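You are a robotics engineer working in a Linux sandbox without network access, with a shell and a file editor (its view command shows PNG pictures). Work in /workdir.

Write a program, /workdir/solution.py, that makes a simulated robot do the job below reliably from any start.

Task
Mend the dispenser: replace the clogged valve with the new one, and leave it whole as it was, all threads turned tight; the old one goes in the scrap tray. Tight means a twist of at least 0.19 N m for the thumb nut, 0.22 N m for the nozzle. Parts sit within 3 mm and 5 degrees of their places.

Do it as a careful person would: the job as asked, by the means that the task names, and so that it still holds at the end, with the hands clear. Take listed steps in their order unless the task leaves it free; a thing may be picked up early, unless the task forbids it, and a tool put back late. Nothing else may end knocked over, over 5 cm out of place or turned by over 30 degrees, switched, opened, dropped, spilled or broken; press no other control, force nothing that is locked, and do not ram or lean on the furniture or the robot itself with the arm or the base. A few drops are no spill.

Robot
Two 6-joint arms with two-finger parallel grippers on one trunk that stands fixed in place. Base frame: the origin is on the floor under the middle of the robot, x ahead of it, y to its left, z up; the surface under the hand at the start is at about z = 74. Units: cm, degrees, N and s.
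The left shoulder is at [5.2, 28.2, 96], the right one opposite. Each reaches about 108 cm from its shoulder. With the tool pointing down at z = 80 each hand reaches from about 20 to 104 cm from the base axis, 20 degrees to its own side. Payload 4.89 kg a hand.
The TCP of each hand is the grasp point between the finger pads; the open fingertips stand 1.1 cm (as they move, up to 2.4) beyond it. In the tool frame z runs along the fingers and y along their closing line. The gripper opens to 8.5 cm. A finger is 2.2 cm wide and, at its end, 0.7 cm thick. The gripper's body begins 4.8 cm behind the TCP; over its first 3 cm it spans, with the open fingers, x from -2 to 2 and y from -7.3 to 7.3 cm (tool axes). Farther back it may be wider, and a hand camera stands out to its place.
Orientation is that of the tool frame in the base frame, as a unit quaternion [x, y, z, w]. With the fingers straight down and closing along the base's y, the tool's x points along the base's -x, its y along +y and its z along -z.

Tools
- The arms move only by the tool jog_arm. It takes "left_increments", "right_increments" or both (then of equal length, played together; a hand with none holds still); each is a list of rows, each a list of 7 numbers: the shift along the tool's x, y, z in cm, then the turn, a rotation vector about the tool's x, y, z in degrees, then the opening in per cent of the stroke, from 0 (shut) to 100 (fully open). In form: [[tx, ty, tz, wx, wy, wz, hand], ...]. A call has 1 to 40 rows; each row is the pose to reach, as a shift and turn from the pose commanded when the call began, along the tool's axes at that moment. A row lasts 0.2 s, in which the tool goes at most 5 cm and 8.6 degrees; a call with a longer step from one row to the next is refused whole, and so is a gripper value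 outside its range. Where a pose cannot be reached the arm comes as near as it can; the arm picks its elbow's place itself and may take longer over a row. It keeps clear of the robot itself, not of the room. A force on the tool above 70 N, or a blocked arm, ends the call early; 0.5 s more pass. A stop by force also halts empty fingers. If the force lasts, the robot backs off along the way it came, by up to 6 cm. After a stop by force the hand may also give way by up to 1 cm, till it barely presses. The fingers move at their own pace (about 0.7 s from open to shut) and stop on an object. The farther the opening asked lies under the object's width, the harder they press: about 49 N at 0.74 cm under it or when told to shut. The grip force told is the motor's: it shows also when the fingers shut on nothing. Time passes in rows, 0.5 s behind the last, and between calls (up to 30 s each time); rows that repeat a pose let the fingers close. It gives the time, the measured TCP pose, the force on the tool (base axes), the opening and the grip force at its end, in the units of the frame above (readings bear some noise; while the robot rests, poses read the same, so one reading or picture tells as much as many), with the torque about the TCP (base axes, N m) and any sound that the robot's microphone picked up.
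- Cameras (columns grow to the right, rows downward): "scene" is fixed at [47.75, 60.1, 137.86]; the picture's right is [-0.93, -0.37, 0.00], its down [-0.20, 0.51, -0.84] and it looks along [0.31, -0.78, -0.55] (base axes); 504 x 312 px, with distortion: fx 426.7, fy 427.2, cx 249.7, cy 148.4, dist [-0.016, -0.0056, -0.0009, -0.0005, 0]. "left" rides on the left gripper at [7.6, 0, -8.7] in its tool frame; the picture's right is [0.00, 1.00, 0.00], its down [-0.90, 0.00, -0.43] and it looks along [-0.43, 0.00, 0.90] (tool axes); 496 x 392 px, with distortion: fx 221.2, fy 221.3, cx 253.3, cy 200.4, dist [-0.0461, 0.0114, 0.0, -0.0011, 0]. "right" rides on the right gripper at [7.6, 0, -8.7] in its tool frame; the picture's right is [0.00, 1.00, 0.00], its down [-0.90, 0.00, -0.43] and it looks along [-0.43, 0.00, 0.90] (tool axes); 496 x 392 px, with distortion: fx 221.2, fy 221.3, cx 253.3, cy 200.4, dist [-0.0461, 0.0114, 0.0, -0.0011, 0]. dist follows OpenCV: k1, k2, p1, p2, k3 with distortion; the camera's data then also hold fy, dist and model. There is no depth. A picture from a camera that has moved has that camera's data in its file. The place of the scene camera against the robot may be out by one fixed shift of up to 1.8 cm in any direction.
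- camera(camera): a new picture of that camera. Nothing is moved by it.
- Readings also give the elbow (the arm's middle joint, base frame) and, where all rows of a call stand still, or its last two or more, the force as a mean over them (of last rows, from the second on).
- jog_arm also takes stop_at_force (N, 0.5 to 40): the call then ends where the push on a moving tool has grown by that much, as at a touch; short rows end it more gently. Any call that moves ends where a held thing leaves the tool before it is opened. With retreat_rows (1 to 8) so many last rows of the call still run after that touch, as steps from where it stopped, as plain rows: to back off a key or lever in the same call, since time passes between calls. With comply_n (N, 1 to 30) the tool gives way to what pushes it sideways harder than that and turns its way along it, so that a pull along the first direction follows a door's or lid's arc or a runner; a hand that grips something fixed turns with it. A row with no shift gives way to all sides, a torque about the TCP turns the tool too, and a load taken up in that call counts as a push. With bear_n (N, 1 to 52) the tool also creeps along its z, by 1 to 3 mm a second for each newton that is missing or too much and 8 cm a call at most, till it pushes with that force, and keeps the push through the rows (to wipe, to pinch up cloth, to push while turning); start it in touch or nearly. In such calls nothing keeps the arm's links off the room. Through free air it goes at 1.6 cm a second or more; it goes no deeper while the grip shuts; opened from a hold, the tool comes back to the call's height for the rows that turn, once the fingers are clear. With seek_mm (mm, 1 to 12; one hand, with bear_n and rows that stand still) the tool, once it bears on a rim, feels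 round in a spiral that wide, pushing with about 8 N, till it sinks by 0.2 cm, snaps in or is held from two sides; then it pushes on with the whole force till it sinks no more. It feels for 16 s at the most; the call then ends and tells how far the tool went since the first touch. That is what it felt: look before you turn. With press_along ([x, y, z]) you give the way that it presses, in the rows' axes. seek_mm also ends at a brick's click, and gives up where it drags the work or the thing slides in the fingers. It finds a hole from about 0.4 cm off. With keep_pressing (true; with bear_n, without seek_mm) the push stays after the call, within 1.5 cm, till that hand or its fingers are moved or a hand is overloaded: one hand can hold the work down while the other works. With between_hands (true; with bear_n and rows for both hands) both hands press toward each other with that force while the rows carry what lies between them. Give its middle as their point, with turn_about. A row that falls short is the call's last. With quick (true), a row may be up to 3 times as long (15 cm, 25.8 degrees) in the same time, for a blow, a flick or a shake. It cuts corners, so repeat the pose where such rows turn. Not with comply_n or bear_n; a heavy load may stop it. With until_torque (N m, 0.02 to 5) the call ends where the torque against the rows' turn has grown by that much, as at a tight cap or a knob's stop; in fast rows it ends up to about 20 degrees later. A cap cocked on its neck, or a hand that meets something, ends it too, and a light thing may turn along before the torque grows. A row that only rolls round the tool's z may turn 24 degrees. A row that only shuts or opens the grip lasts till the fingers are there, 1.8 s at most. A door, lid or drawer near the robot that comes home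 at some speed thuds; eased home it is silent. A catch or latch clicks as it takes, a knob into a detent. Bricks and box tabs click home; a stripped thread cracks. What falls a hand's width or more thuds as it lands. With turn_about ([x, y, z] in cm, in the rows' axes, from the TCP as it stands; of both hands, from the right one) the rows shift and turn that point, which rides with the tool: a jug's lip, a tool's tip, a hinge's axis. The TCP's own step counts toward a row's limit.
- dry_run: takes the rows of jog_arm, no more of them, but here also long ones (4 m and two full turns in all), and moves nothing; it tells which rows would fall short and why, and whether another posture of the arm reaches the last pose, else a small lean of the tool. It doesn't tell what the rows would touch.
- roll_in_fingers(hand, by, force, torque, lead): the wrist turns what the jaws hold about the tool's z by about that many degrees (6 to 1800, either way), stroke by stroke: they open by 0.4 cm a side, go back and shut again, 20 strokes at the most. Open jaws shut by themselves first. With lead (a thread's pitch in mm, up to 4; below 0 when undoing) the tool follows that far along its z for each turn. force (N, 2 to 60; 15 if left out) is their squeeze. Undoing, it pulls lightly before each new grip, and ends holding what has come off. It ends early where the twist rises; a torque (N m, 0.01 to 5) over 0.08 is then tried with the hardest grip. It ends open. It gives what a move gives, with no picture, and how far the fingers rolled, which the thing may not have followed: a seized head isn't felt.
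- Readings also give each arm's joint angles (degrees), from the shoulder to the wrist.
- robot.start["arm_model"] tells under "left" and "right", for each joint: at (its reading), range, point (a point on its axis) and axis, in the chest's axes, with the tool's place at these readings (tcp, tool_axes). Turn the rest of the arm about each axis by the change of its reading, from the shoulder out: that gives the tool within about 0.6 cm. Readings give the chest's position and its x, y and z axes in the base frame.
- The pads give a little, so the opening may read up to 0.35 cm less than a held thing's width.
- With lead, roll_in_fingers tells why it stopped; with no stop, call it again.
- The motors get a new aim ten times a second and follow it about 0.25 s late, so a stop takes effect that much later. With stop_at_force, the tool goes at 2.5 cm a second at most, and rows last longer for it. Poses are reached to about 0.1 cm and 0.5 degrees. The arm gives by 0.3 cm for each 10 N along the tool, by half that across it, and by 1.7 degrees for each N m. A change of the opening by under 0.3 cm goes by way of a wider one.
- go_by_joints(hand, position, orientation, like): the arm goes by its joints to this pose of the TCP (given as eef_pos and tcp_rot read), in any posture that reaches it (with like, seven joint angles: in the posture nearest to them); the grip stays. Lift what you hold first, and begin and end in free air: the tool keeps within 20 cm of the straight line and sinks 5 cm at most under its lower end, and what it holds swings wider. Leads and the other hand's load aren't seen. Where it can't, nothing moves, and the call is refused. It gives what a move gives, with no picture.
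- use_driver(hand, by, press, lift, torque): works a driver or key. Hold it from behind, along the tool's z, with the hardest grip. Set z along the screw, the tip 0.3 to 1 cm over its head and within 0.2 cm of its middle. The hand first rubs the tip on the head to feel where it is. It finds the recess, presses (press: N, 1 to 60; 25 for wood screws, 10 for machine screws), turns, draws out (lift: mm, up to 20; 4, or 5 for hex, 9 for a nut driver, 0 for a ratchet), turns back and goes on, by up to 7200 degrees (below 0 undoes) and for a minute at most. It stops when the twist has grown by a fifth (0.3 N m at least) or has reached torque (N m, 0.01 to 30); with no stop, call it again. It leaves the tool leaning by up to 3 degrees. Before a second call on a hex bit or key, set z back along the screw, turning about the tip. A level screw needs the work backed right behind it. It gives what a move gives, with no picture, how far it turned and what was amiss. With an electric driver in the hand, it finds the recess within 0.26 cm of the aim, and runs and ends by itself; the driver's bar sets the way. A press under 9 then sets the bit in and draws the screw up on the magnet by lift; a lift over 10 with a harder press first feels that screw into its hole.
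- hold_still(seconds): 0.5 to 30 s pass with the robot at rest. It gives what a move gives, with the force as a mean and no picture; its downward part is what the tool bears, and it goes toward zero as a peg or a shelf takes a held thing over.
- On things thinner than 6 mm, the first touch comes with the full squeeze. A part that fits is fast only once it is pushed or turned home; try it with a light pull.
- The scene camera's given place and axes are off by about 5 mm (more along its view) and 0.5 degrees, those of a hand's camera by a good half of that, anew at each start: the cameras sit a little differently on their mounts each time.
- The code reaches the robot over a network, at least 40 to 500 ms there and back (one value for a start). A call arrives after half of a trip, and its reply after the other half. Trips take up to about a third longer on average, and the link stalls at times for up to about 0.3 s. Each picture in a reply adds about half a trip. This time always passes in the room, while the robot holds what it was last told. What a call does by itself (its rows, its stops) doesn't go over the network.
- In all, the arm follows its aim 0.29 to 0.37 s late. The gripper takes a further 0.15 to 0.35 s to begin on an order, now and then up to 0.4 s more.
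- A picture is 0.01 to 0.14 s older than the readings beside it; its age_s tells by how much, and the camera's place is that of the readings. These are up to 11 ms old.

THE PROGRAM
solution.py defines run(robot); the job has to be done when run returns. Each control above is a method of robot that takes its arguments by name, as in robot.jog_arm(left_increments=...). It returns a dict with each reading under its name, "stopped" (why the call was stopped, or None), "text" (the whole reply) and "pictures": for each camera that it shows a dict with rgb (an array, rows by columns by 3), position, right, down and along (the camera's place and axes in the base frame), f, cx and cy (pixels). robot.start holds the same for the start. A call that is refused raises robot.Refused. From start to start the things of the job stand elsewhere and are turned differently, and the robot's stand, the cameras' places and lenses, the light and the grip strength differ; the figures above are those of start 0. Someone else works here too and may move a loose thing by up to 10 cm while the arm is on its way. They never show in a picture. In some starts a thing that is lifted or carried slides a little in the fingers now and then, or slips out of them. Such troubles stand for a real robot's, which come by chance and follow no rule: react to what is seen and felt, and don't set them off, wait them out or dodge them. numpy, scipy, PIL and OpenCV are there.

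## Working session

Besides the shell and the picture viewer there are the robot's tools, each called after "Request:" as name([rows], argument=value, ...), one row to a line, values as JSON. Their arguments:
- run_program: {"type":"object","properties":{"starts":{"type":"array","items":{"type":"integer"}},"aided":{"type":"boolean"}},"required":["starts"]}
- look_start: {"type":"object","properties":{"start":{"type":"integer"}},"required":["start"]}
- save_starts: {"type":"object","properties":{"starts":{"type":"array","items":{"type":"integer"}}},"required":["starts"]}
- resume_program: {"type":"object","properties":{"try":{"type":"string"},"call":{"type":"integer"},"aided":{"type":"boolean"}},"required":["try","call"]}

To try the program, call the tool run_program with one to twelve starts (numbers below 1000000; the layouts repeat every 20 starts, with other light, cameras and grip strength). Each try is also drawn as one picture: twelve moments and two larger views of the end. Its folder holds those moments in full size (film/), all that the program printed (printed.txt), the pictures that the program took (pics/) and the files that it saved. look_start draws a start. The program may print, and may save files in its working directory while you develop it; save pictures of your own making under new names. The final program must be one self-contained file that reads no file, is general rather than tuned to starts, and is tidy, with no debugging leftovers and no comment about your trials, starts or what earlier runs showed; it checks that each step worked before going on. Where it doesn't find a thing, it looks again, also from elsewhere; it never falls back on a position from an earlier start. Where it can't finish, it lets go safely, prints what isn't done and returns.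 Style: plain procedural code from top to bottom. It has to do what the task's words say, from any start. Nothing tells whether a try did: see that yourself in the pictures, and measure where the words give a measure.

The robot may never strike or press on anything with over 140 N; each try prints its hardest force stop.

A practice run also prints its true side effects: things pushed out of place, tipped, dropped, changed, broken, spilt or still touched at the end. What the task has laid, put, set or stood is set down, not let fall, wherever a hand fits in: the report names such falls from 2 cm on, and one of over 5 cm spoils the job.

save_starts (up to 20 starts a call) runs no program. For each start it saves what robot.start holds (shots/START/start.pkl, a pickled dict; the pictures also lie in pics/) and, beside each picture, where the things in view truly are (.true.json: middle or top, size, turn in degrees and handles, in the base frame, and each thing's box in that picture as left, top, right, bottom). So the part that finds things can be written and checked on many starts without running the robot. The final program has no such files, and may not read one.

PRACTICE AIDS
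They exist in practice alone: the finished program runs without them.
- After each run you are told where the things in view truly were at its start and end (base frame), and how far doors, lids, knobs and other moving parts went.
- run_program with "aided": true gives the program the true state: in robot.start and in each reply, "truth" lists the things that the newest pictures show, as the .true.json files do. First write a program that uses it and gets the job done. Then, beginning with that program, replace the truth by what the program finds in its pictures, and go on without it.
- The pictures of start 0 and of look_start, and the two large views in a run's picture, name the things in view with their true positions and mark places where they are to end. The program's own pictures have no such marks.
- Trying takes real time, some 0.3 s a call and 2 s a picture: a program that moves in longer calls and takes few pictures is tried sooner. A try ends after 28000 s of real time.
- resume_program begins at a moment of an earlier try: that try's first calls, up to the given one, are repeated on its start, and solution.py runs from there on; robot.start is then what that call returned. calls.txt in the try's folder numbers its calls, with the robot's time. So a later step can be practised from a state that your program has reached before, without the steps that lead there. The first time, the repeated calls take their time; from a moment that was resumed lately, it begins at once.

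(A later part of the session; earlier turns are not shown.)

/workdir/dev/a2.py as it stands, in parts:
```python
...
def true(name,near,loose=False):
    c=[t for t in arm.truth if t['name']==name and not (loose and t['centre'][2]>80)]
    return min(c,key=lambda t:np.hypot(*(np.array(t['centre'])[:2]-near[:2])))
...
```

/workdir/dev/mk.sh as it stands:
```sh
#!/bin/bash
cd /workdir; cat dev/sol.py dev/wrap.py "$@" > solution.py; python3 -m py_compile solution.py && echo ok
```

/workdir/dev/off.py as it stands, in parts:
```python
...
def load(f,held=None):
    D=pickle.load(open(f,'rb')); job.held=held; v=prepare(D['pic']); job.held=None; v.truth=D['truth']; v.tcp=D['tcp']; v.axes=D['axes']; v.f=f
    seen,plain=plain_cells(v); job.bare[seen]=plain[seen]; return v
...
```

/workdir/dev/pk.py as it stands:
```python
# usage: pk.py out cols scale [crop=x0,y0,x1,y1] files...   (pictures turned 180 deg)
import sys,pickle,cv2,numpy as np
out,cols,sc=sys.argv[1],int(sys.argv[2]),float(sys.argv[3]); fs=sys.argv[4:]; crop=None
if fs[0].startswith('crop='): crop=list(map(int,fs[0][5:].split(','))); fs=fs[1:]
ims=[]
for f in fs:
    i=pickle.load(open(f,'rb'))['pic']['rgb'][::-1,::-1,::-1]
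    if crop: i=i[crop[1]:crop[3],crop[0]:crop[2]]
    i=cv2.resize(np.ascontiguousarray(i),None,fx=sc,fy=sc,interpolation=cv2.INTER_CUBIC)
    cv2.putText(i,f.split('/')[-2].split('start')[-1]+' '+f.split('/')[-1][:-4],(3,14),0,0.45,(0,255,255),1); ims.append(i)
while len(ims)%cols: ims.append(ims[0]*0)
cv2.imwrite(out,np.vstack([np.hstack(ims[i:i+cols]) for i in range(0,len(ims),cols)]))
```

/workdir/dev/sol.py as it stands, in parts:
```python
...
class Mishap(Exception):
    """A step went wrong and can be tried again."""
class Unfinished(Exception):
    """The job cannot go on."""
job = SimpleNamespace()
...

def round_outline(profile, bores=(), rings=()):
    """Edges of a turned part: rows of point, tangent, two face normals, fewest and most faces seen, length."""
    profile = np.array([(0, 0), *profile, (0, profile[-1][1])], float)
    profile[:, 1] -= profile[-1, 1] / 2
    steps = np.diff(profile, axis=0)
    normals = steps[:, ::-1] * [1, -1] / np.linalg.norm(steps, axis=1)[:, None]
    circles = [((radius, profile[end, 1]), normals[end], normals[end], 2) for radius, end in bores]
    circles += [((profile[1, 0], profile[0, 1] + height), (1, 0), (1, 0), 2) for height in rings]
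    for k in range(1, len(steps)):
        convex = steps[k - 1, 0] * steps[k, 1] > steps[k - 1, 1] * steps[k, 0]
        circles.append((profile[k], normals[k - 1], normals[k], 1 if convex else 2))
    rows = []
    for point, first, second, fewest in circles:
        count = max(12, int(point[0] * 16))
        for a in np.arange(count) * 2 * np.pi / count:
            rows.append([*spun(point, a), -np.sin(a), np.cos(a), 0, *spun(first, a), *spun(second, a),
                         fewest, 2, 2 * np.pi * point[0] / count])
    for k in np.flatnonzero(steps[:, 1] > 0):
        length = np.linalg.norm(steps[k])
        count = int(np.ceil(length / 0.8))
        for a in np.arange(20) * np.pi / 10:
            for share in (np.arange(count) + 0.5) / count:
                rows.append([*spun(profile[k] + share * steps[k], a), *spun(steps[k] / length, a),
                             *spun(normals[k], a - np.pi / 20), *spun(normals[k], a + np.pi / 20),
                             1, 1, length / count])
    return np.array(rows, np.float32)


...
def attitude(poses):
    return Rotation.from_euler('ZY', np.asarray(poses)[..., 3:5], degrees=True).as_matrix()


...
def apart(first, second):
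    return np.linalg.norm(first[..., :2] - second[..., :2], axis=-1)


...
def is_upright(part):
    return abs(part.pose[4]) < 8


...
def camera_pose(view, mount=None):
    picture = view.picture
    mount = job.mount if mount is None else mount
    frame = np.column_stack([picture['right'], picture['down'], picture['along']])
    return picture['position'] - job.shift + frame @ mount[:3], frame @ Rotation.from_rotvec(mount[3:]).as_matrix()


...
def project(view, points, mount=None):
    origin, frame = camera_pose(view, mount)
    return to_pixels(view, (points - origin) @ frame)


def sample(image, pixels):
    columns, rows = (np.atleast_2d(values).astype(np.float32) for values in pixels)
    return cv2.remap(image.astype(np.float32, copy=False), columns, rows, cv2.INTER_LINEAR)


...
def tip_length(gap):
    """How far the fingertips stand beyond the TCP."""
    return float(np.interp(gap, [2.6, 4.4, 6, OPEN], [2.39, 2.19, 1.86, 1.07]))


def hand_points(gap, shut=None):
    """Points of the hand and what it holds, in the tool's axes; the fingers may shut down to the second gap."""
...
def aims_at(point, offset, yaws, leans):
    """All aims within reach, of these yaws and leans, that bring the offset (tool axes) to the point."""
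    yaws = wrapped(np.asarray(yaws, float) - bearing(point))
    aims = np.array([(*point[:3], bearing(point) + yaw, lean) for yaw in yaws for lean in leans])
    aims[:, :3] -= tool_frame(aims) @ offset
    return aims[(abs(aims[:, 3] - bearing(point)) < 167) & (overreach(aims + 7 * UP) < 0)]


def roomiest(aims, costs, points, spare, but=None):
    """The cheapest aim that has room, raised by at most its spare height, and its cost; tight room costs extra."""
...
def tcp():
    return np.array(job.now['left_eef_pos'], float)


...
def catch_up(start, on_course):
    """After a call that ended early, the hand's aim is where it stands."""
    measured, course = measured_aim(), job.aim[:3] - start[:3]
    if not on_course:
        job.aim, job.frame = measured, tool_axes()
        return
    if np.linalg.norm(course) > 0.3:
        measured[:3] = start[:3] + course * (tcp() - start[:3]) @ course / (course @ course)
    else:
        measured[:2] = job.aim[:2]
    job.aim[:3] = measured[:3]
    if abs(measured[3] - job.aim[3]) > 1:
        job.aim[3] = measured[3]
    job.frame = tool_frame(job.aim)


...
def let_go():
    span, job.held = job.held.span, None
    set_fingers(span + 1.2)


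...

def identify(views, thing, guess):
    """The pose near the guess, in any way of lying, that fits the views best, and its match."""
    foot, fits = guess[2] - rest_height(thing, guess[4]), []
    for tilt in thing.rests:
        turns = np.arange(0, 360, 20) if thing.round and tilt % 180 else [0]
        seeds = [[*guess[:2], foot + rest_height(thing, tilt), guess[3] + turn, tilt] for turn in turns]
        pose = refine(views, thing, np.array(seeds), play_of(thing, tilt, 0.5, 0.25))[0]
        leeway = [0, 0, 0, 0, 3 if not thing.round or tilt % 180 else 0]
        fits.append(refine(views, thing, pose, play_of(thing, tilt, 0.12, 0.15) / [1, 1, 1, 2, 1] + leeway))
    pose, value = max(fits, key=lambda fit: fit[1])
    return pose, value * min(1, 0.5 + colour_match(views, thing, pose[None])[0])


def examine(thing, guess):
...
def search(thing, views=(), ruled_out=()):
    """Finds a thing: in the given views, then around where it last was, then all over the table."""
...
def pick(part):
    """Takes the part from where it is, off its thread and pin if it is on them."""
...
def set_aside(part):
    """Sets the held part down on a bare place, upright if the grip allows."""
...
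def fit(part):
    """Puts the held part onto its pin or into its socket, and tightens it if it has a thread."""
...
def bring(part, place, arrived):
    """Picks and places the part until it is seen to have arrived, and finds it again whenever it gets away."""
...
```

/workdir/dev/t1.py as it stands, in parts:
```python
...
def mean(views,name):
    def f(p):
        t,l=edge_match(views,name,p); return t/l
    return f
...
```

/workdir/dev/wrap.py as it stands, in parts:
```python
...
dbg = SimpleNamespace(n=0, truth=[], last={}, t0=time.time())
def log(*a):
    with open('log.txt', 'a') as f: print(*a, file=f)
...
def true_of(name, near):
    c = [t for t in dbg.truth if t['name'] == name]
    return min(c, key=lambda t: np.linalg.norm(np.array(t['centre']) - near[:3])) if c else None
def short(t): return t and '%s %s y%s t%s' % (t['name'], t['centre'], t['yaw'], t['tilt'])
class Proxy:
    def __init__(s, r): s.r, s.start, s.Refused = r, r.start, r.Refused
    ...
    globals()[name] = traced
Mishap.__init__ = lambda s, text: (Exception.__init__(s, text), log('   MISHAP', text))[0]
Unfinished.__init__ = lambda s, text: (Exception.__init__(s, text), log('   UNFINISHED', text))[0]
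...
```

Request:
run_program(starts=[0,12], aided=true)

```text
start 0: the program ran to its end; ended at 317 s after 143 calls; force stops 0; side effects: none; picture: runs/018_start0/film.png
truly, at the start (base frame, cm): new valve middle [93.3, 17.1, 76.1], turned 40.0 degrees; clamp plate middle [73.0, 0.0, 82.0], turned -90.0 degrees; thumb nut middle [73.0, 6.4, 83.1], turned -90.0 degrees; thumb nut middle [73.0, -6.4, 83.1], turned -90.0 degrees; nozzle middle [73.0, 0.0, 85.3], turned -90.0 degrees; scrap top [82.8, -15.6, 74.4], turned -55.0 degrees; brown plug middle [63.0, -43.1, 74.9], turned 0.0 degrees; red plug middle [69.5, -43.1, 74.9], turned 0.0 degrees; green plug middle [56.5, -43.1, 74.9], turned 0.0 degrees; yellow plug middle [76.0, -43.1, 74.9], turned 0.0 degrees; scrap tray middle [82.8, -15.6, 75.4], turned -55.0 degrees
truly, at the end (base frame, cm): water valve middle [73.0, -3.2, 79.5], turned -90.0 degrees; new valve middle [93.3, 17.1, 76.1], turned 40.0 degrees; clamp plate middle [73.0, 0.0, 82.0], turned -90.0 degrees; diffuser middle [73.0, 0.0, 83.3], turned -90.0 degrees; thumb nut middle [73.0, 6.4, 83.1], turned -90.0 degrees; thumb nut middle [73.0, -6.4, 83.1], turned -90.0 degrees; nozzle middle [60.2, 7.6, 76.9], turned -172.0 degrees; clogged valve middle [73.0, 3.2, 79.5], turned -90.0 degrees; scrap top [82.8, -15.6, 74.4], turned -55.0 degrees; scrap tray middle [82.8, -15.6, 75.4], turned -55.0 degrees; leaflet middle [104.1, -10.0, 87.3], turned -99.0 degrees; yellow plug middle [76.0, -43.1, 74.9], turned 0.0 degrees; red plug middle [69.5, -43.1, 74.9], turned 0.0 degrees; green plug middle [56.5, -43.1, 74.9], turned 0.0 degrees
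Stopped, since the diffuser could not be handled: there is no room to take hold of it. Not done: taking the dispenser apart; putting the clogged valve in the scrap tray; fitting the new valve and putting the dispenser together.

start 12: the program ran to its end; ended at 303 s after 132 calls; force stops 0; side effects: none; picture: runs/018_start12/film.png
truly, at the start (base frame, cm): new valve middle [80.6, 19.5, 76.1], turned -111.0 degrees; clamp plate middle [58.0, 0.0, 82.0], turned -90.0 degrees; thumb nut middle [58.0, 6.4, 83.1], turned -90.0 degrees; thumb nut middle [58.0, -6.4, 83.1], turned -90.0 degrees; nozzle middle [58.0, 0.0, 85.3], turned -90.0 degrees; scrap top [59.0, -18.3, 74.4], turned -103.0 degrees; yellow plug middle [61.0, -43.1, 74.9], turned 0.0 degrees; red plug middle [54.5, -43.1, 74.9], turned 0.0 degrees; scrap tray middle [59.0, -18.3, 75.4], turned -103.0 degrees; brown plug middle [48.0, -43.1, 74.9], turned 0.0 degrees; green plug middle [41.5, -43.1, 74.9], turned 0.0 degrees; leaflet middle [81.3, -7.8, 87.3], turned -88.0 degrees
truly, at the end (base frame, cm): water valve middle [58.0, -3.2, 79.5], turned -90.0 degrees; new valve middle [80.6, 19.5, 76.1], turned -111.0 degrees; clamp plate middle [58.0, 0.0, 82.0], turned -90.0 degrees; diffuser middle [58.0, 0.0, 83.3], turned -90.0 degrees; thumb nut middle [58.0, 6.4, 83.1], turned -90.0 degrees; thumb nut middle [58.0, -6.4, 83.1], turned -90.0 degrees; nozzle middle [46.3, 7.6, 76.9], turned -173.0 degrees; clogged valve middle [58.0, 3.2, 79.5], turned -90.0 degrees; scrap top [59.0, -18.3, 74.4], turned -103.0 degrees; scrap tray middle [59.0, -18.3, 75.4], turned -103.0 degrees; leaflet middle [81.3, -7.8, 87.3], turned -88.0 degrees; green plug middle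 [41.5, -43.1, 74.9], turned 0.0 degrees; brown plug middle [48.0, -43.1, 74.9], turned 0.0 degrees; red plug middle [54.5, -43.1, 74.9], turned 0.0 degrees
truly, parts that move: door lever turns from 0 (shut) to 40 (open) degrees: -0 at the start, -0 to -0 on the way, -0 at the end
Stopped, since the diffuser could not be handled: there is no room to take hold of it. Not done: taking the dispenser apart; putting the clogged valve in the scrap tray; fitting the new valve and putting the dispenser together.
```

```bash
cd /workdir; head -75 runs/018_start0/log.txt | cut -c1-190; tail -1 runs/018_start0/log.txt
```

```text
1 clear_right_arm 3.1 [ 55.51  25.69 111.69] y0 l-0 j7 3 F [0.3, -0.2, -0.3] g 8.49   
2 survey 5.5 [ 57.92   7.97 111.94] y0 l0 j7 21 F [-0.4, 0.1, 0.0] g 8.49   
3 PIC look<survey
   LIKELY nozzle 1.29[ 73   0  85 144   0] 0.32[70 50 85 33  0] 0.30[70 49 85 33  0]
4 survey 9.3 [ 76.07   7.92 111.96] y0 l0 j7 16 F [0.1, -0.3, 0.0] g 8.49   
5 PIC look<survey
   LIKELY nozzle 1.35[ 73   0  85 -52   0] 0.46[ 86  50  85 104   0] 0.42[90 51 85  0  0]
6 travel<touch_table 15.6 [62.2  -0.25 83.41] y0 l0 j7 26 F [-0.2, 0.3, -0.3] g 2.59   
7 feel<touch_table 18.6 [62.19 -0.21 77.85] y0 l-0 j7 26 F [-0.4, -0.4, 0.4] g 2.59   
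8 feel<touch_table 20.7 [62.16 -0.17 76.37] y0 l0 j7 26 F [-1.0, 0.6, 1.5] g 2.59 STOP row 7 : the force on the tool changed by as m  
9 travel<peer<calibrate 24.4 [ 74.72   1.29 103.88] y-3 l-0 j7 18 F [-0.1, -1.1, 1.1] g 8.53   
10 PIC look<peer<calibrate
11 travel<peer<calibrate 29.1 [74.34  0.9  93.87] y87 l-0 j7 109 F [0.2, 0.5, 0.2] g 8.53   
12 PIC look<peer<calibrate
13 travel<peer<calibrate 33.1 [73.99  0.51 93.88] y-3 l-0 j7 19 F [0.0, 0.1, 0.0] g 8.53   
14 PIC look<peer<calibrate
15 travel<peer<calibrate 37.1 [73.82  0.36 93.89] y-93 l-0 j7 -71 F [0.1, 0.3, -0.9] g 8.53   
16 PIC look<peer<calibrate
17 travel<peer<calibrate 41.2 [73.66  0.15 93.84] y-183 l-0 j7 -161 F [0.8, -0.4, -0.9] g 8.53   
18 PIC look<peer<calibrate
   CALIB table 73.98 mount [ 0.06 -0.19 -0.27] [-0.05  0.24  0.06] D [72.98  0.03] 89.97 | nozzle [73.0, 0.0, 85.3] y-90.0 t0
   LIKELY scrap tray 0.23[ 80 -12  75 130   0] 0.20[75 -8 84 80  0] 0.16[72 -7 85 81  0]
   LIKELY scrap tray 1.12[ 83 -15  75 124   0] 0.70[ 81 -16  75  35   0] 0.69[  84  -14   75 -144    0]
19 travel<peer<examine 48.3 [ 81.54 -11.03  87.59] y-69 l-20 j7 -44 F [-0.2, 0.0, -0.1] g 8.53   
20 PIC look<peer<examine
21 travel<peer<examine 51.9 [ 78.61 -14.86  87.62] y-5 l-20 j7 26 F [0.1, -0.3, 0.7] g 8.53   
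22 PIC look<peer<examine
   IDENT scrap tray [ 83.01 -15.75  75.1  124.79  -1.79] 1.15 | scrap tray [82.8, -15.6, 75.4] y-55.0 t0
   LIKELY new valve 1.14[95 17 75 12 90] 0.38[72 -7 85 61 90] 0.23[ 77 -10  75  61  90]
23 travel<peer<examine 57.0 [93.61 18.53 83.93] y-47 l-10 j7 -42 F [-0.5, 0.8, -0.1] g 8.53   
24 PIC look<peer<examine
25 travel<peer<examine 60.4 [93.21 16.96 83.95] y18 l-10 j7 26 F [0.0, 0.3, -0.1] g 8.53   
26 PIC look<peer<examine
   IDENT new valve [93.24 17.04 75.99 12.28  0.  ] 1.33 | new valve [93.3, 17.1, 76.1] y40.0 t0
   GRIP nozzle [72.98  0.03 85.02 18.07  0.  ] open 5.6 down 0 True
27 travel<pick 64.8 [73.03  0.14 91.33] y18 l-0 j7 40 F [0.2, -0.3, 0.2] g 5.59   
28 feel<pick 68.4 [73.01  0.12 85.08] y18 l-0 j7 40 F [0.0, 0.0, -0.1] g 5.59   
29 set_fingers<pick 70.3 [73.05  0.04 85.11] y18 l-0 j7 40 F [1.9, -2.2, 0.6] g 3.95   
30 comes_free<unscrew<pick 72.0 [73.05  0.04 85.11] y18 l-0 j7 40 F [1.3, -2.6, -2.7] g 3.95   
31 regrip<unscrew<pick 77.2 [72.98  0.04 85.08] y-189 l0 j7 -166 F [-1.0, -4.1, 2.3] g 3.96   
32 turn<unscrew<pick 80.9 [72.98  0.04 85.24] y-217 l0 j7 166 F [-0.9, -4.6, 1.5] g 3.96   
33 comes_free<unscrew<pick 82.5 [72.98  0.04 85.24] y-217 l0 j7 166 F [-0.6, -6.0, -4.1] g 3.96   
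34 regrip<unscrew<pick 88.3 [72.97  0.01 85.18] y-189 l-0 j7 -166 F [-0.6, -4.7, 0.0] g 3.93   
35 turn<unscrew<pick 92.0 [72.98  0.04 85.35] y-217 l-0 j7 166 F [-0.4, -4.5, -0.8] g 3.93   
36 comes_free<unscrew<pick 93.7 [72.97  0.04 85.35] y-217 l-0 j7 166 F [0.6, -4.8, -6.6] g 3.93   
37 regrip<unscrew<pick 100.3 [72.98  0.03 85.32] y-188 l-0 j7 -166 F [-1.3, -3.6, 0.6] g 3.88   
38 turn<unscrew<pick 104.0 [72.99  0.09 85.46] y-216 l0 j7 166 F [-0.4, -1.2, -0.1] g 3.88   
39 comes_free<unscrew<pick 105.7 [72.99  0.09 85.75] y-216 l0 j7 166 F [0.4, 0.1, 0.3] g 3.88   
40 set_fingers<unscrew<pick 107.0 [72.98  0.09 85.74] y-216 l0 j7 166 F [0.2, 0.0, -0.8] g 3.88   
41 feel<pick 109.2 [72.99  0.15 89.41] y-216 l0 j7 166 F [-0.5, -1.0, 0.1] g 3.88   INHAND [ 0.04  0.03 -0.03] t0
42 travel<lower_and_release<set_aside 112.9 [60.16  7.67 78.75] y-216 l0 j7 164 F [0.6, 0.0, 0.0] g 3.88   INHAND [ 0.01 -0.05  0.01] t0
43 feel<lower_and_release<set_aside 115.4 [60.19  7.66 76.61] y-216 l0 j7 164 F [0.5, 0.7, 0.6] g 3.88 STOP row 9 : the force on the tool changed by as m  INHAND [ 0.04  0.04 -0.03] t0
44 set_fingers<let_go<lower_and_release 117.0 [60.19  7.66 76.61] y-216 l0 j7 164 F [1.5, -1.0, -0.3] g 5.2   
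45 travel<peer<set_aside 119.6 [62.39  9.85 90.82] y-216 l0 j7 161 F [-0.6, 0.2, -0.1] g 8.5   
46 PIC look<peer<set_aside
   CONFIRM True nozzle [ 60.12   7.66  76.88 143.8    0.  ] | nozzle [60.2, 7.6, 76.9] y-172.0 t0
   GRIP diffuser [ 72.98   0.03  84.85 143.8    0.  ] open 4.4 down 0 True
47 travel<pick 123.3 [74.45  1.49 89.81] y-216 l-0 j7 165 F [-0.2, 0.8, 0.9] g 4.44   
48 feel<pick 124.9 [74.44  1.49 88.57] y-216 l-0 j7 165 F [0.3, 0.8, 1.3] g 4.44 STOP row 5 : the force on the tool changed by as m  
   MISHAP the fingers met something
49  127.0 [74.45  1.49 88.58] y-216 l-0 j7 165 F [-0.6, 0.5, 1.4] g 4.44   
50 travel<peer<search 132.9 [75.23  2.31 96.99] y-23 l-0 j7 -2 F [0.5, 0.1, 0.1] g 8.51   
51 PIC look<peer<search
   LIKELY diffuser 1.00[  67   -5   75 -178   90] 0.97[69 -3 76  1 90] 0.95[69 -8 76  0 90]
52 travel<peer<examine 137.7 [68.83 -3.34 84.92] y-25 l0 j7 1 F [-0.1, -0.1, -0.1] g 8.51   
53 PIC look<peer<examine
54 travel<peer<examine 141.5 [68.4  -3.84 84.63] y25 l-0 j7 51 F [-0.2, 0.0, 0.4] g 8.51   
55 PIC look<peer<examine
   IDENT diffuser [  67.11   -6.69   74.8  -180.51  110.27] 0.95 | diffuser [73.0, 0.0, 83.3] y-90.0 t0
   GRIP diffuser [ 66.73  -6.69  76.83  -0.51 -20.  ] open 4.4 down 70 True
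56 travel<pick 144.6 [67.56 -5.93 83.83] y-0 l-20 j7 29 F [-0.7, 0.8, -0.4] g 8.51   
57 PIC look<pick
   CONFIRM False diffuser [  67.11   -6.69   74.8  -180.51  110.27] | diffuser [73.0, 0.0, 83.3] y-90.0 t0
   MISHAP it is not where it was
58  147.0 [67.55 -5.92 83.83] y-0 l-20 j7 29 F [-0.5, 1.6, 0.2] g 8.51   
   END real 360 cpu 36
```

```bash
cd /workdir; python3 - <<'E'
s=open('dev/sol.py').read()
s=s.replace("start[:3] + course * (tcp() - start[:3]) @ course / (course @ course)","start[:3] + course * ((tcp() - start[:3]) @ course) / (course @ course)")
open('dev/sol.py','w').write(s)
E
python3 dev/pk.py /tmp/m.png 6 3.5 crop=200,130,290,230 $(ls runs/014_start{0,1,7,10,12,4}/*nearnewvalve.pkl | awk -F/ '!s[$2]++') runs/018_start{0,12}/s02[46]*.pkl $(ls runs/014_start{1,7}/*helddiffuser.pkl | awk -F/ '!s[$2]++')
```

```text
(no output)
```

View /tmp/m.png

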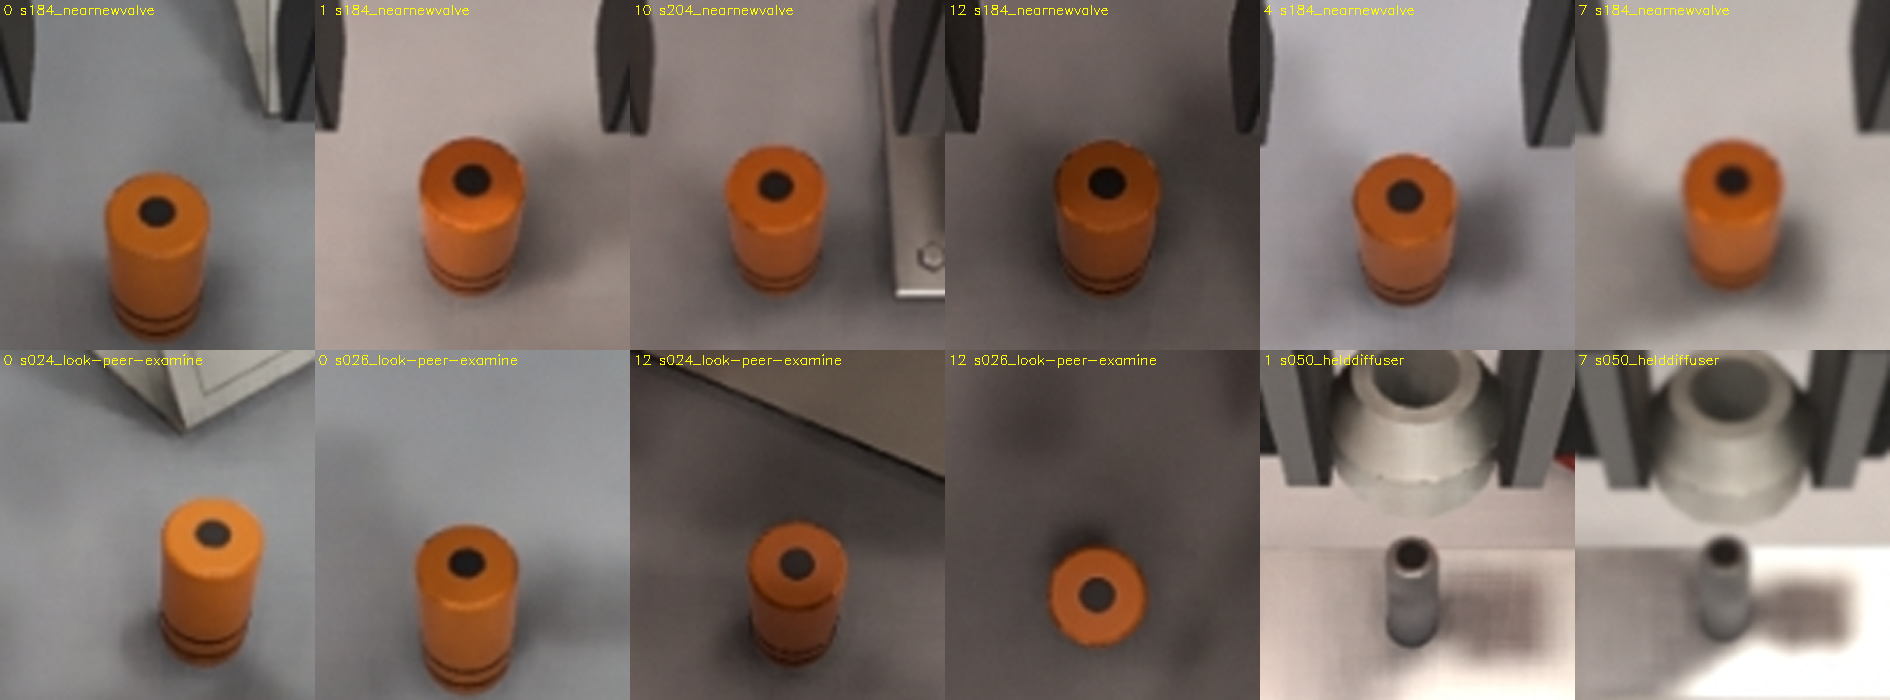

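```bash
cd /workdir; python3 - <<'E'
s=open('dev/sol.py').read()
s=s.replace('''    pose, value = max(fits, key=lambda fit: fit[1])
    return pose,''','''    pose, value = max(fits, key=lambda fit: fit[1])
    if thing is job.new_valve and ring_marks(views, pose, 1) > ring_marks(views, pose, -1) * (1 if pose[4] else 1.5):
        pose = np.array([*pose[:3], pose[3] + 180, 180 - pose[4]])
    return pose,''')
s=s.replace('''def identify(views''','''def ring_marks(views, pose, end):
    """How striped a valve is near its top (end 1) or its foot (end -1), where its two dark rings belong."""
    axis, along, total = attitude(pose)[:, 2], end * np.linspace(0.5, 1.8, 20), 0
    for view in views:
        facing = np.cross(np.cross(axis, camera_pose(view)[0] - pose[:3]), axis)
        turns = Rotation.from_rotvec(np.outer([-0.5, 0, 0.5], axis)).apply(facing / np.linalg.norm(facing))
        glow = sample(view.colours[2], project(view, pose[:3] + 1.07 * turns[:, None] + np.outer(along, axis))).mean(0)
        total += np.std(glow - np.polyval(np.polyfit(along, glow, 1), along))
    return total


def identify(views''')
s=s.replace("def round_outline(profile, bores=(), rings=()):","def round_outline(profile, bores):")
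s=s.replace("    circles += [((profile[1, 0], profile[0, 1] + height), (1, 0), (1, 0), 2) for height in rings]\n","")
open('dev/sol.py','w').write(s)
import json,glob,pickle
M={}
for k in range(20):
    T={}
    for f in glob.glob(f'shots/{k}/pics/*.true.json'):
        for t in json.load(open(f))['things']: T.setdefault(t['name'],t)
    M[k]=tuple(T['new valve']['centre'][:2])
open('dev/sab.py','w').write('''
# ======== sabotage practice
VALVES = %r
def layout():
    v = true_of('new valve', np.zeros(3))['centre']
    return min(VALVES, key=lambda k: np.hypot(VALVES[k][0] - v[0], VALVES[k][1] - v[1]))
_proposals = proposals
def proposals(view, thing, ruled_out):
    out = _proposals(view, thing, ruled_out)
    if not dbg.guide or thing.round and thing.name == 'xx': return out
    others = [p.pose for p in job.parts if p is not thing and p.name == thing.name and p.pose is not None]
    c = [t for t in dbg.truth if t['name'] == thing.name and all(apart(np.array(t['centre']), o) > 1 for o in others)]
    good = [p for p in out if any(np.linalg.norm(p[:3] - t['centre']) < 1.5 for t in c)]
    log('   PROPOSED', len(out), 'first right' if good and good[0] is out[0] else 'some right' if good else 'none right', [short(t) for t in c])
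    return good[:1] or [np.array([*t['centre'], t['yaw'], min(thing.rests, key=lambda r: abs(r - t['tilt']))]) for t in c][:1]
_choose = choose_grip
def choose_grip(part, yaw):
    if not dbg.topple: return _choose(part, yaw)
    if not is_upright(part):
        keep = part.pose.copy(); part.pose[3] += 180; part.pose[4] = 180 - part.pose[4]
        try: g = _choose(part, yaw)
        finally: part.pose = keep
        return g
    g = _choose(part, yaw); g.lean = 70; g.proper = False
    if part.height < 2:
        point = part.pose[:3] + [0, 0, part.grip - part.height / 2]
        aims = aims_at(point, [0, 0, tip_length(g.span) - .85], yaw + np.arange(0, 360, 15), [-20])
        g.aim = roomiest(aims, abs(aims[:, 3] - yaw) / 30, hand_points(g.opening, g.span), 1, part)[1]
    return g
def topple(part):
    log('   TOPPLE', part.name); dbg.topple = True
    try:
        pick(part); dbg.topple = False; part.steady = False; set_aside(part)
    except Mishap: pass
    dbg.topple = False
    if job.held: let_go()
    job.robot.hold_still(seconds=1.5); search(part)
_take_apart = take_apart
def take_apart():
    dbg.guide = dbg.layout in SABOTAGE
    if not dbg.guide: return _take_apart()
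    for k, part in enumerate(job.parts[:4]):
        bring(part, set_aside, is_aside)
        topple(part)
        if k in (1, 3) and dbg.layout %% 2 and 60 < part.pose[4] < 130: topple(part)
        bring(part, set_aside, is_aside)
    part = job.new_valve; topple(part)
    if dbg.layout %% 3 == 0 and 60 < part.pose[4] < 130: topple(part)
    bring(part, set_aside, is_aside)
    raise Unfinished('practice over')
_survey = survey
def survey():
    v = _survey(); dbg.truth = [t for t in job.robot.start['truth'] + dbg.truth]; dbg.layout = layout(); log('   LAYOUT', dbg.layout); return v
dbg.topple = dbg.guide = False
''' % M)
s=open('dev/wrap.py').read()
s=s.replace("Mishap.__init__ = lambda s, text: (Exception.__init__(s, text), log('   MISHAP', text))[0]","""def _mishap(s, text):
    Exception.__init__(s, text); log('   MISHAP', text); dbg.mishaps = getattr(dbg, 'mishaps', 0) + 1
    if dbg.mishaps == 9: raise Unfinished('too many mishaps for practice')
Mishap.__init__ = _mishap""")
open('dev/wrap.py','w').write(s)
E
echo "SABOTAGE = (3, 5, 7, 14, 16, 17)" > /tmp/s.py; dev/mk.sh dev/sab.py /tmp/s.py
```

```text
ok
```

Request:
run_program(starts=[0,12,1,9,18,19,3,5,7,14,16,17], aided=true)

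```text
start 0: the program ran to its end; ended at 776 s after 261 calls; force stops 0; side effects: none; picture: runs/019_start0/film.png
truly, at the start (base frame, cm): new valve middle [93.3, 17.1, 76.1], turned 40.0 degrees; clamp plate middle [73.0, 0.0, 82.0], turned -90.0 degrees; thumb nut middle [73.0, 6.4, 83.1], turned -90.0 degrees; thumb nut middle [73.0, -6.4, 83.1], turned -90.0 degrees; nozzle middle [73.0, 0.0, 85.3], turned -90.0 degrees; scrap top [82.8, -15.6, 74.4], turned -55.0 degrees; brown plug middle [63.0, -43.1, 74.9], turned 0.0 degrees; red plug middle [69.5, -43.1, 74.9], turned 0.0 degrees; green plug middle [56.5, -43.1, 74.9], turned 0.0 degrees; yellow plug middle [76.0, -43.1, 74.9], turned 0.0 degrees; scrap tray middle [82.8, -15.6, 75.4], turned -55.0 degrees
truly, at the end (base frame, cm): clamp plate middle [73.0, 0.1, 82.0], turned -89.0 degrees; thumb nut middle [73.0, 6.4, 83.1], turned 38.0 degrees; thumb nut middle [73.0, -6.4, 83.1], turned 41.0 degrees; nozzle middle [73.0, 0.0, 85.3], turned 168.0 degrees; clogged valve middle [83.5, -15.9, 76.5], turned -14.0 degrees; scrap top [82.8, -15.6, 74.4], turned -55.0 degrees; scrap tray middle [82.8, -15.6, 75.4], turned -55.0 degrees; leaflet middle [104.1, -10.0, 87.3], turned -99.0 degrees
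The valve is replaced, and the dispenser is whole and tight.

start 12: the program ran to its end; ended at 828 s after 279 calls; force stops 0; side effects: none; picture: runs/019_start12/film.png
truly, at the start (base frame, cm): new valve middle [80.6, 19.5, 76.1], turned -111.0 degrees; clamp plate middle [58.0, 0.0, 82.0], turned -90.0 degrees; thumb nut middle [58.0, 6.4, 83.1], turned -90.0 degrees; thumb nut middle [58.0, -6.4, 83.1], turned -90.0 degrees; nozzle middle [58.0, 0.0, 85.3], turned -90.0 degrees; scrap top [59.0, -18.3, 74.4], turned -103.0 degrees; yellow plug middle [61.0, -43.1, 74.9], turned 0.0 degrees; red plug middle [54.5, -43.1, 74.9], turned 0.0 degrees; scrap tray middle [59.0, -18.3, 75.4], turned -103.0 degrees; brown plug middle [48.0, -43.1, 74.9], turned 0.0 degrees; green plug middle [41.5, -43.1, 74.9], turned 0.0 degrees; leaflet middle [81.3, -7.8, 87.3], turned -88.0 degrees
truly, at the end (base frame, cm): clamp plate middle [58.0, 0.0, 82.0], turned -90.0 degrees; thumb nut middle [58.0, 6.4, 83.1], turned 37.0 degrees; thumb nut middle [58.0, -6.4, 83.1], turned 36.0 degrees; nozzle middle [58.0, 0.0, 85.3], turned -3.0 degrees; clogged valve middle [59.2, -18.3, 76.5], turned 9.0 degrees; scrap top [59.0, -18.3, 74.4], turned -103.0 degrees; scrap tray middle [59.0, -18.3, 75.4], turned -103.0 degrees; leaflet middle [81.3, -7.8, 87.3], turned -88.0 degrees; green plug middle [41.5, -43.1, 74.9], turned 0.0 degrees; brown plug middle [48.0, -43.1, 74.9], turned 0.0 degrees; red plug middle [54.5, -43.1, 74.9], turned 0.0 degrees
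truly, parts that move: door lever turns from 0 (shut) to 40 (open) degrees: -0 at the start, -0 to -0 on the way, -0 at the end
The valve is replaced, and the dispenser is whole and tight.

start 1: the program ran to its end; ended at 826 s after 264 calls; force stops 0; side effects: none; picture: runs/019_start1/film.png
truly, at the start (base frame, cm): new valve middle [73.2, 25.3, 76.1], turned -159.0 degrees; clamp plate middle [73.0, 5.0, 82.0], turned -90.0 degrees; thumb nut middle [73.0, 11.4, 83.1], turned -90.0 degrees; thumb nut middle [73.0, -1.4, 83.1], turned -90.0 degrees; nozzle middle [73.0, 5.0, 85.3], turned -90.0 degrees; scrap top [85.1, -6.3, 74.4], turned -124.0 degrees; green plug middle [56.5, -38.1, 74.9], turned 0.0 degrees; brown plug middle [63.0, -38.1, 74.9], turned 0.0 degrees; red plug middle [69.5, -38.1, 74.9], turned 0.0 degrees; yellow plug middle [76.0, -38.1, 74.9], turned 0.0 degrees
truly, at the end (base frame, cm): clamp plate middle [73.0, 4.9, 82.0], turned -90.0 degrees; thumb nut middle [73.0, 11.4, 83.1], turned 154.0 degrees; thumb nut middle [73.0, -1.4, 83.1], turned 37.0 degrees; nozzle middle [73.0, 5.0, 85.3], turned 160.0 degrees; clogged valve middle [85.5, -6.5, 76.5], turned -23.0 degrees; scrap top [85.1, -6.3, 74.4], turned -124.0 degrees; scrap tray middle [85.1, -6.3, 75.4], turned -124.0 degrees; leaflet middle [105.3, -7.4, 87.3], turned -88.0 degrees
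The valve is replaced, and the dispenser is whole and tight.

start 9: the program ran to its end; ended at 1496 s after 453 calls; force stops 0; side effects: none; picture: runs/019_start9/film.png
truly, at the start (base frame, cm): new valve middle [77.4, 4.5, 76.1], turned -78.0 degrees; clamp plate middle [68.0, 0.0, 82.0], turned -90.0 degrees; thumb nut middle [68.0, 6.4, 83.1], turned -90.0 degrees; thumb nut middle [68.0, -6.4, 83.1], turned -90.0 degrees; nozzle middle [68.0, 0.0, 85.3], turned -90.0 degrees; scrap top [69.8, -18.6, 74.4], turned -87.0 degrees; yellow plug middle [71.0, -43.1, 74.9], turned 0.0 degrees; red plug middle [64.5, -43.1, 74.9], turned 0.0 degrees; brown plug middle [58.0, -43.1, 74.9], turned 0.0 degrees; scrap tray middle [69.8, -18.6, 75.4], turned -87.0 degrees; green plug middle [51.5, -43.1, 74.9], turned 0.0 degrees
truly, at the end (base frame, cm): clamp plate middle [68.0, 0.0, 82.0], turned -90.0 degrees; diffuser middle [56.2, -4.6, 74.9], turned -105.0 degrees; thumb nut middle [68.0, -6.4, 83.1], turned 53.0 degrees; thumb nut middle [58.0, -11.1, 74.7], turned 37.0 degrees; nozzle middle [67.8, 16.0, 76.9], turned -173.0 degrees; clogged valve middle [69.9, -18.7, 76.5], turned -35.0 degrees; scrap top [69.8, -18.6, 74.4], turned -87.0 degrees; scrap tray middle [69.8, -18.6, 75.4], turned -87.0 degrees; brown plug middle [58.0, -43.1, 74.9], turned 0.0 degrees; green plug middle [51.5, -43.1, 74.9], turned 0.0 degrees; red plug middle [64.5, -43.1, 74.9], turned 0.0 degrees; yellow plug middle [71.0, -43.1, 74.9], turned 0.0 degrees; leaflet middle [97.9, 2.3, 87.3], turned -81.0 degrees
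Stopped, since too many mishaps for practice. Not done: fitting the new valve and putting the dispenser together.

start 18: the program ran to its end; ended at 859 s after 261 calls; force stops 0; side effects: none; picture: runs/019_start18/film.png
truly, at the start (base frame, cm): new valve middle [72.3, 0.4, 76.1], turned 65.0 degrees; clamp plate middle [73.0, 15.0, 82.0], turned -90.0 degrees; thumb nut middle [73.0, 21.4, 83.1], turned -90.0 degrees; thumb nut middle [73.0, 8.6, 83.1], turned -90.0 degrees; nozzle middle [73.0, 15.0, 85.3], turned -90.0 degrees; scrap top [85.6, -5.6, 74.4], turned -97.0 degrees; green plug middle [56.5, -28.1, 74.9], turned 0.0 degrees; brown plug middle [63.0, -28.1, 74.9], turned 0.0 degrees; red plug middle [69.5, -28.1, 74.9], turned 0.0 degrees; yellow plug middle [76.0, -28.1, 74.9], turned 0.0 degrees
truly, at the end (base frame, cm): clamp plate middle [73.0, 15.0, 82.0], turned -90.0 degrees; thumb nut middle [73.0, 21.4, 83.1], turned 38.0 degrees; thumb nut middle [73.0, 8.6, 83.1], turned 41.0 degrees; nozzle middle [73.0, 15.0, 85.3], turned 174.0 degrees; clogged valve middle [87.2, -5.1, 76.5], turned -23.0 degrees; scrap top [85.6, -5.6, 74.4], turned -97.0 degrees; scrap tray middle [85.6, -5.6, 75.4], turned -97.0 degrees; leaflet middle [103.4, 13.8, 87.3], turned -89.0 degrees
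The valve is replaced, and the dispenser is whole and tight.

start 19: the program ran to its end; ended at 764 s after 294 calls; force stops 0; side effects: none; picture: runs/019_start19/film.png
truly, at the start (base frame, cm): new valve middle [78.3, 18.2, 76.1], turned -172.0 degrees; clamp plate middle [68.0, 10.0, 82.0], turned -90.0 degrees; thumb nut middle [68.0, 16.4, 83.1], turned -90.0 degrees; thumb nut middle [68.0, 3.6, 83.1], turned -90.0 degrees; nozzle middle [68.0, 10.0, 85.3], turned -90.0 degrees; scrap top [71.4, -9.1, 74.4], turned -152.0 degrees; scrap tray middle [71.4, -9.1, 75.4], turned -152.0 degrees; brown plug middle [58.0, -33.1, 74.9], turned 0.0 degrees; red plug middle [64.5, -33.1, 74.9], turned 0.0 degrees; green plug middle [51.5, -33.1, 74.9], turned 0.0 degrees; yellow plug middle [71.0, -33.1, 74.9], turned 0.0 degrees
truly, at the end (base frame, cm): water valve middle [68.0, 6.8, 79.5], turned -90.0 degrees; new valve middle [78.3, 18.2, 76.1], turned -172.0 degrees; clamp plate middle [56.4, 1.8, 74.4], turned -90.0 degrees; diffuser middle [57.5, 22.6, 74.9], turned -75.0 degrees; thumb nut middle [68.0, 26.2, 74.7], turned 75.0 degrees; thumb nut middle [62.8, -17.5, 74.7], turned 45.0 degrees; nozzle middle [56.4, 14.0, 76.9], turned -173.0 degrees; clogged valve middle [71.6, -9.0, 76.5], turned 133.0 degrees; scrap top [71.4, -9.1, 74.4], turned -152.0 degrees; scrap tray middle [71.4, -9.1, 75.4], turned -152.0 degrees; yellow plug middle [71.0, -33.1, 74.9], turned 0.0 degrees; leaflet middle [93.2, 13.0, 87.3], turned -92.0 degrees; red plug middle [64.5, -33.1, 74.9], turned 0.0 degrees; brown plug middle [58.0, -33.1, 74.9], turned 0.0 degrees; green plug middle [51.5, -33.1, 74.9], turned 0.0 degrees
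Stopped, since the clogged valve could not be handled: it would not stay. Not done: putting the clogged valve in the scrap tray; fitting the new valve and putting the dispenser together.

start 3: the program ran to its end; ended at 976 s after 324 calls; force stops 0; side effects: none; picture: runs/019_start3/film.png
truly, at the start (base frame, cm): new valve middle [72.5, 14.6, 76.1], turned -50.0 degrees; clamp plate middle [73.0, 0.0, 82.0], turned -90.0 degrees; thumb nut middle [73.0, 6.4, 83.1], turned -90.0 degrees; thumb nut middle [73.0, -6.4, 83.1], turned -90.0 degrees; nozzle middle [73.0, 0.0, 85.3], turned -90.0 degrees; scrap top [79.6, -22.0, 74.4], turned -73.0 degrees; green plug middle [56.5, -43.1, 74.9], turned 0.0 degrees
truly, at the end (base frame, cm): new valve middle [65.6, 23.2, 76.1], turned -81.0 degrees; clamp plate middle [73.0, 0.0, 82.0], turned -90.0 degrees; diffuser middle [57.1, 24.5, 74.9], turned -148.0 degrees; thumb nut middle [63.3, 15.4, 74.7], turned 105.0 degrees; thumb nut middle [58.3, -17.6, 74.7], turned -180.0 degrees; nozzle middle [80.1, 21.7, 76.9], turned -38.0 degrees; scrap top [79.6, -22.0, 74.4], turned -73.0 degrees; leaflet middle [100.0, 5.7, 87.3], turned -86.0 degrees
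Stopped, since practice over. Not done: taking the dispenser apart; putting the clogged valve in the scrap tray; fitting the new valve and putting the dispenser together.

start 5: the program ran to its end; ended at 598 s after 221 calls; force stops 1, the hardest at 497 N; side effects: pressed on grey table with the arm or base; pressed on dh body with the arm or base; picture: runs/019_start5/film.png
truly, at the start (base frame, cm): new valve middle [87.0, 24.2, 76.1], turned 4.0 degrees; clamp plate middle [78.0, 10.0, 82.0], turned -90.0 degrees; thumb nut middle [78.0, 16.4, 83.1], turned -90.0 degrees; thumb nut middle [78.0, 3.6, 83.1], turned -90.0 degrees; nozzle middle [78.0, 10.0, 85.3], turned -90.0 degrees; scrap top [86.3, -12.3, 74.4], turned -86.0 degrees; green plug middle [61.5, -33.1, 74.9], turned 0.0 degrees; brown plug middle [68.0, -33.1, 74.9], turned 0.0 degrees; red plug middle [74.5, -33.1, 74.9], turned 0.0 degrees
truly, at the end (base frame, cm): new valve middle [87.0, 24.2, 76.1], turned 4.0 degrees; clamp plate middle [78.1, 9.9, 82.0], turned -90.0 degrees; diffuser middle [63.4, 33.8, 74.9], turned -69.0 degrees; thumb nut middle [69.7, 24.6, 74.7], turned 22.0 degrees; thumb nut middle [78.0, 3.6, 83.1], turned -74.0 degrees; nozzle middle [76.2, 30.1, 76.9], turned -56.0 degrees; scrap top [86.3, -12.3, 74.4], turned -86.0 degrees; leaflet middle [107.9, 2.0, 87.3], turned -104.0 degrees
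Stopped, since row 1 steps farther than a row can; nothing moved. Not done: taking the dispenser apart; putting the clogged valve in the scrap tray; fitting the new valve and putting the dispenser together.
The hand could not be lifted clear: row 1 steps farther than a row can; nothing moved.

start 7: the program ran to its end; ended at 247 s after 90 calls; force stops 0; side effects: dh nozzle on the floor; picture: runs/019_start7/film.png
truly, at the start (base frame, cm): new valve middle [63.6, 19.9, 76.1], turned 138.0 degrees; clamp plate middle [68.0, 0.0, 82.0], turned -90.0 degrees; thumb nut middle [68.0, 6.4, 83.1], turned -90.0 degrees; thumb nut middle [68.0, -6.4, 83.1], turned -90.0 degrees; nozzle middle [68.0, 0.0, 85.3], turned -90.0 degrees; scrap top [72.5, -23.5, 74.4], turned -88.0 degrees; scrap tray middle [72.5, -23.5, 75.4], turned -88.0 degrees; green plug middle [51.5, -43.1, 74.9], turned 0.0 degrees; brown plug middle [58.0, -43.1, 74.9], turned 0.0 degrees; red plug middle [64.5, -43.1, 74.9], turned 0.0 degrees; yellow plug middle [71.0, -43.1, 74.9], turned 0.0 degrees
truly, at the end (base frame, cm): new valve middle [63.6, 19.9, 76.1], turned 138.0 degrees; clamp plate middle [68.0, 0.0, 82.0], turned -90.0 degrees; diffuser middle [68.0, 0.0, 83.3], turned -90.0 degrees; thumb nut middle [68.0, 6.4, 83.1], turned -90.0 degrees; thumb nut middle [68.0, -6.4, 83.1], turned -90.0 degrees; nozzle middle [68.7, 65.5, 1.8], turned 2.0 degrees; scrap top [72.5, -23.5, 74.4], turned -88.0 degrees; green plug middle [51.5, -43.1, 74.9], turned 0.0 degrees
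Stopped, since too many mishaps for practice. Not done: taking the dispenser apart; putting the clogged valve in the scrap tray; fitting the new valve and putting the dispenser together.

start 14: the program ran to its end; ended at 681 s after 237 calls; force stops 0; side effects: none; picture: runs/019_start14/film.png
truly, at the start (base frame, cm): new valve middle [74.8, -12.2, 76.1], turned -89.0 degrees; clamp plate middle [63.0, 0.0, 82.0], turned -90.0 degrees; thumb nut middle [63.0, 6.4, 83.1], turned -90.0 degrees; thumb nut middle [63.0, -6.4, 83.1], turned -90.0 degrees; nozzle middle [63.0, 0.0, 85.3], turned -90.0 degrees; scrap top [66.5, -25.0, 74.4], turned -108.0 degrees; scrap tray middle [66.5, -25.0, 75.4], turned -108.0 degrees; brown plug middle [53.0, -43.1, 74.9], turned 0.0 degrees; green plug middle [46.5, -43.1, 74.9], turned 0.0 degrees; red plug middle [59.5, -43.1, 74.9], turned 0.0 degrees; yellow plug middle [66.0, -43.1, 74.9], turned 0.0 degrees
truly, at the end (base frame, cm): new valve middle [74.8, -12.2, 76.1], turned -89.0 degrees; clamp plate middle [63.0, 0.0, 82.0], turned -90.0 degrees; diffuser middle [56.6, -19.3, 74.9], turned -54.0 degrees; thumb nut middle [69.6, 24.9, 75.3], turned -4.0 degrees; thumb nut middle [63.0, -6.4, 83.1], turned -90.0 degrees; nozzle middle [53.3, 18.3, 76.9], turned -56.0 degrees; scrap top [66.5, -25.0, 74.4], turned -108.0 degrees; leaflet middle [90.3, 7.9, 87.3], turned -86.0 degrees; green plug middle [46.5, -43.1, 74.9], turned 0.0 degrees; brown plug middle [53.0, -43.1, 74.9], turned 0.0 degrees
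Stopped, since too many mishaps for practice. Not done: taking the dispenser apart; putting the clogged valve in the scrap tray; fitting the new valve and putting the dispenser together.

start 16: the program ran to its end; ended at 572 s after 204 calls; force stops 1, the hardest at 225 N; side effects: dh diffuser on the floor; pressed on grey table with the arm or base; picture: runs/019_start16/film.png
truly, at the start (base frame, cm): new valve middle [72.9, 18.9, 76.1], turned 133.0 degrees; clamp plate middle [63.0, -5.0, 82.0], turned -90.0 degrees; thumb nut middle [63.0, 1.4, 83.1], turned -90.0 degrees; thumb nut middle [63.0, -11.4, 83.1], turned -90.0 degrees; nozzle middle [63.0, -5.0, 85.3], turned -90.0 degrees; scrap top [71.9, -29.5, 74.4], turned -97.0 degrees; brown plug middle [53.0, -48.1, 74.9], turned 0.0 degrees; green plug middle [46.5, -48.1, 74.9], turned 0.0 degrees; red plug middle [59.5, -48.1, 74.9], turned 0.0 degrees; yellow plug middle [66.0, -48.1, 74.9], turned 0.0 degrees; scrap tray middle [71.9, -29.5, 75.4], turned -97.0 degrees
truly, at the end (base frame, cm): new valve middle [72.9, 18.9, 76.1], turned 133.0 degrees; clamp plate middle [63.0, -5.0, 82.0], turned -90.0 degrees; diffuser middle [24.0, -18.1, 0.9], turned 177.0 degrees; thumb nut middle [48.1, 12.8, 74.7], turned 40.0 degrees; thumb nut middle [57.6, -25.4, 75.3], turned -66.0 degrees; nozzle middle [63.1, 14.5, 76.9], turned -66.0 degrees; scrap top [71.9, -29.5, 74.4], turned -97.0 degrees; scrap tray middle [71.9, -29.5, 75.4], turned -97.0 degrees; yellow plug middle [66.0, -48.1, 74.9], turned 0.0 degrees; red plug middle [59.5, -48.1, 74.9], turned 0.0 degrees; brown plug middle [53.0, -48.1, 74.9], turned 0.0 degrees; green plug middle [46.5, -48.1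, 74.9], turned 0.0 degrees; leaflet middle [89.8, -13.7, 87.3], turned -88.0 degrees
Stopped, since the hand met something on its way. Not done: taking the dispenser apart; putting the clogged valve in the scrap tray; fitting the new valve and putting the dispenser together.
The hand could not be lifted clear: the hand met something on its way.

start 17: the program ran to its end; ended at 544 s after 206 calls; force stops 0; side effects: none; picture: runs/019_start17/film.png
truly, at the start (base frame, cm): new valve middle [76.9, 20.8, 76.1], turned 95.0 degrees; clamp plate middle [68.0, 5.0, 82.0], turned -90.0 degrees; thumb nut middle [68.0, 11.4, 83.1], turned -90.0 degrees; thumb nut middle [68.0, -1.4, 83.1], turned -90.0 degrees; nozzle middle [68.0, 5.0, 85.3], turned -90.0 degrees; scrap top [66.1, -15.9, 74.4], turned -102.0 degrees; scrap tray middle [66.1, -15.9, 75.4], turned -102.0 degrees; brown plug middle [58.0, -38.1, 74.9], turned 0.0 degrees; red plug middle [64.5, -38.1, 74.9], turned 0.0 degrees; green plug middle [51.5, -38.1, 74.9], turned 0.0 degrees; yellow plug middle [71.0, -38.1, 74.9], turned 0.0 degrees
truly, at the end (base frame, cm): new valve middle [76.9, 20.8, 76.1], turned 95.0 degrees; clamp plate middle [68.0, 5.0, 82.0], turned -90.0 degrees; diffuser middle [57.2, 21.2, 75.4], turned -116.0 degrees; thumb nut middle [68.0, 11.4, 83.1], turned -90.0 degrees; thumb nut middle [68.0, -1.4, 83.1], turned -90.0 degrees; nozzle middle [63.9, 25.8, 76.9], turned -48.0 degrees; clogged valve middle [68.0, 8.2, 79.5], turned -90.0 degrees; scrap top [66.1, -15.9, 74.4], turned -102.0 degrees; leaflet middle [97.0, 8.8, 87.3], turned -102.0 degrees; scrap tray middle [66.1, -15.9, 75.4], turned -102.0 degrees
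Stopped, since the diffuser could not be handled: it is not where it was. Not done: taking the dispenser apart; putting the clogged valve in the scrap tray; fitting the new valve and putting the dispenser together.
```

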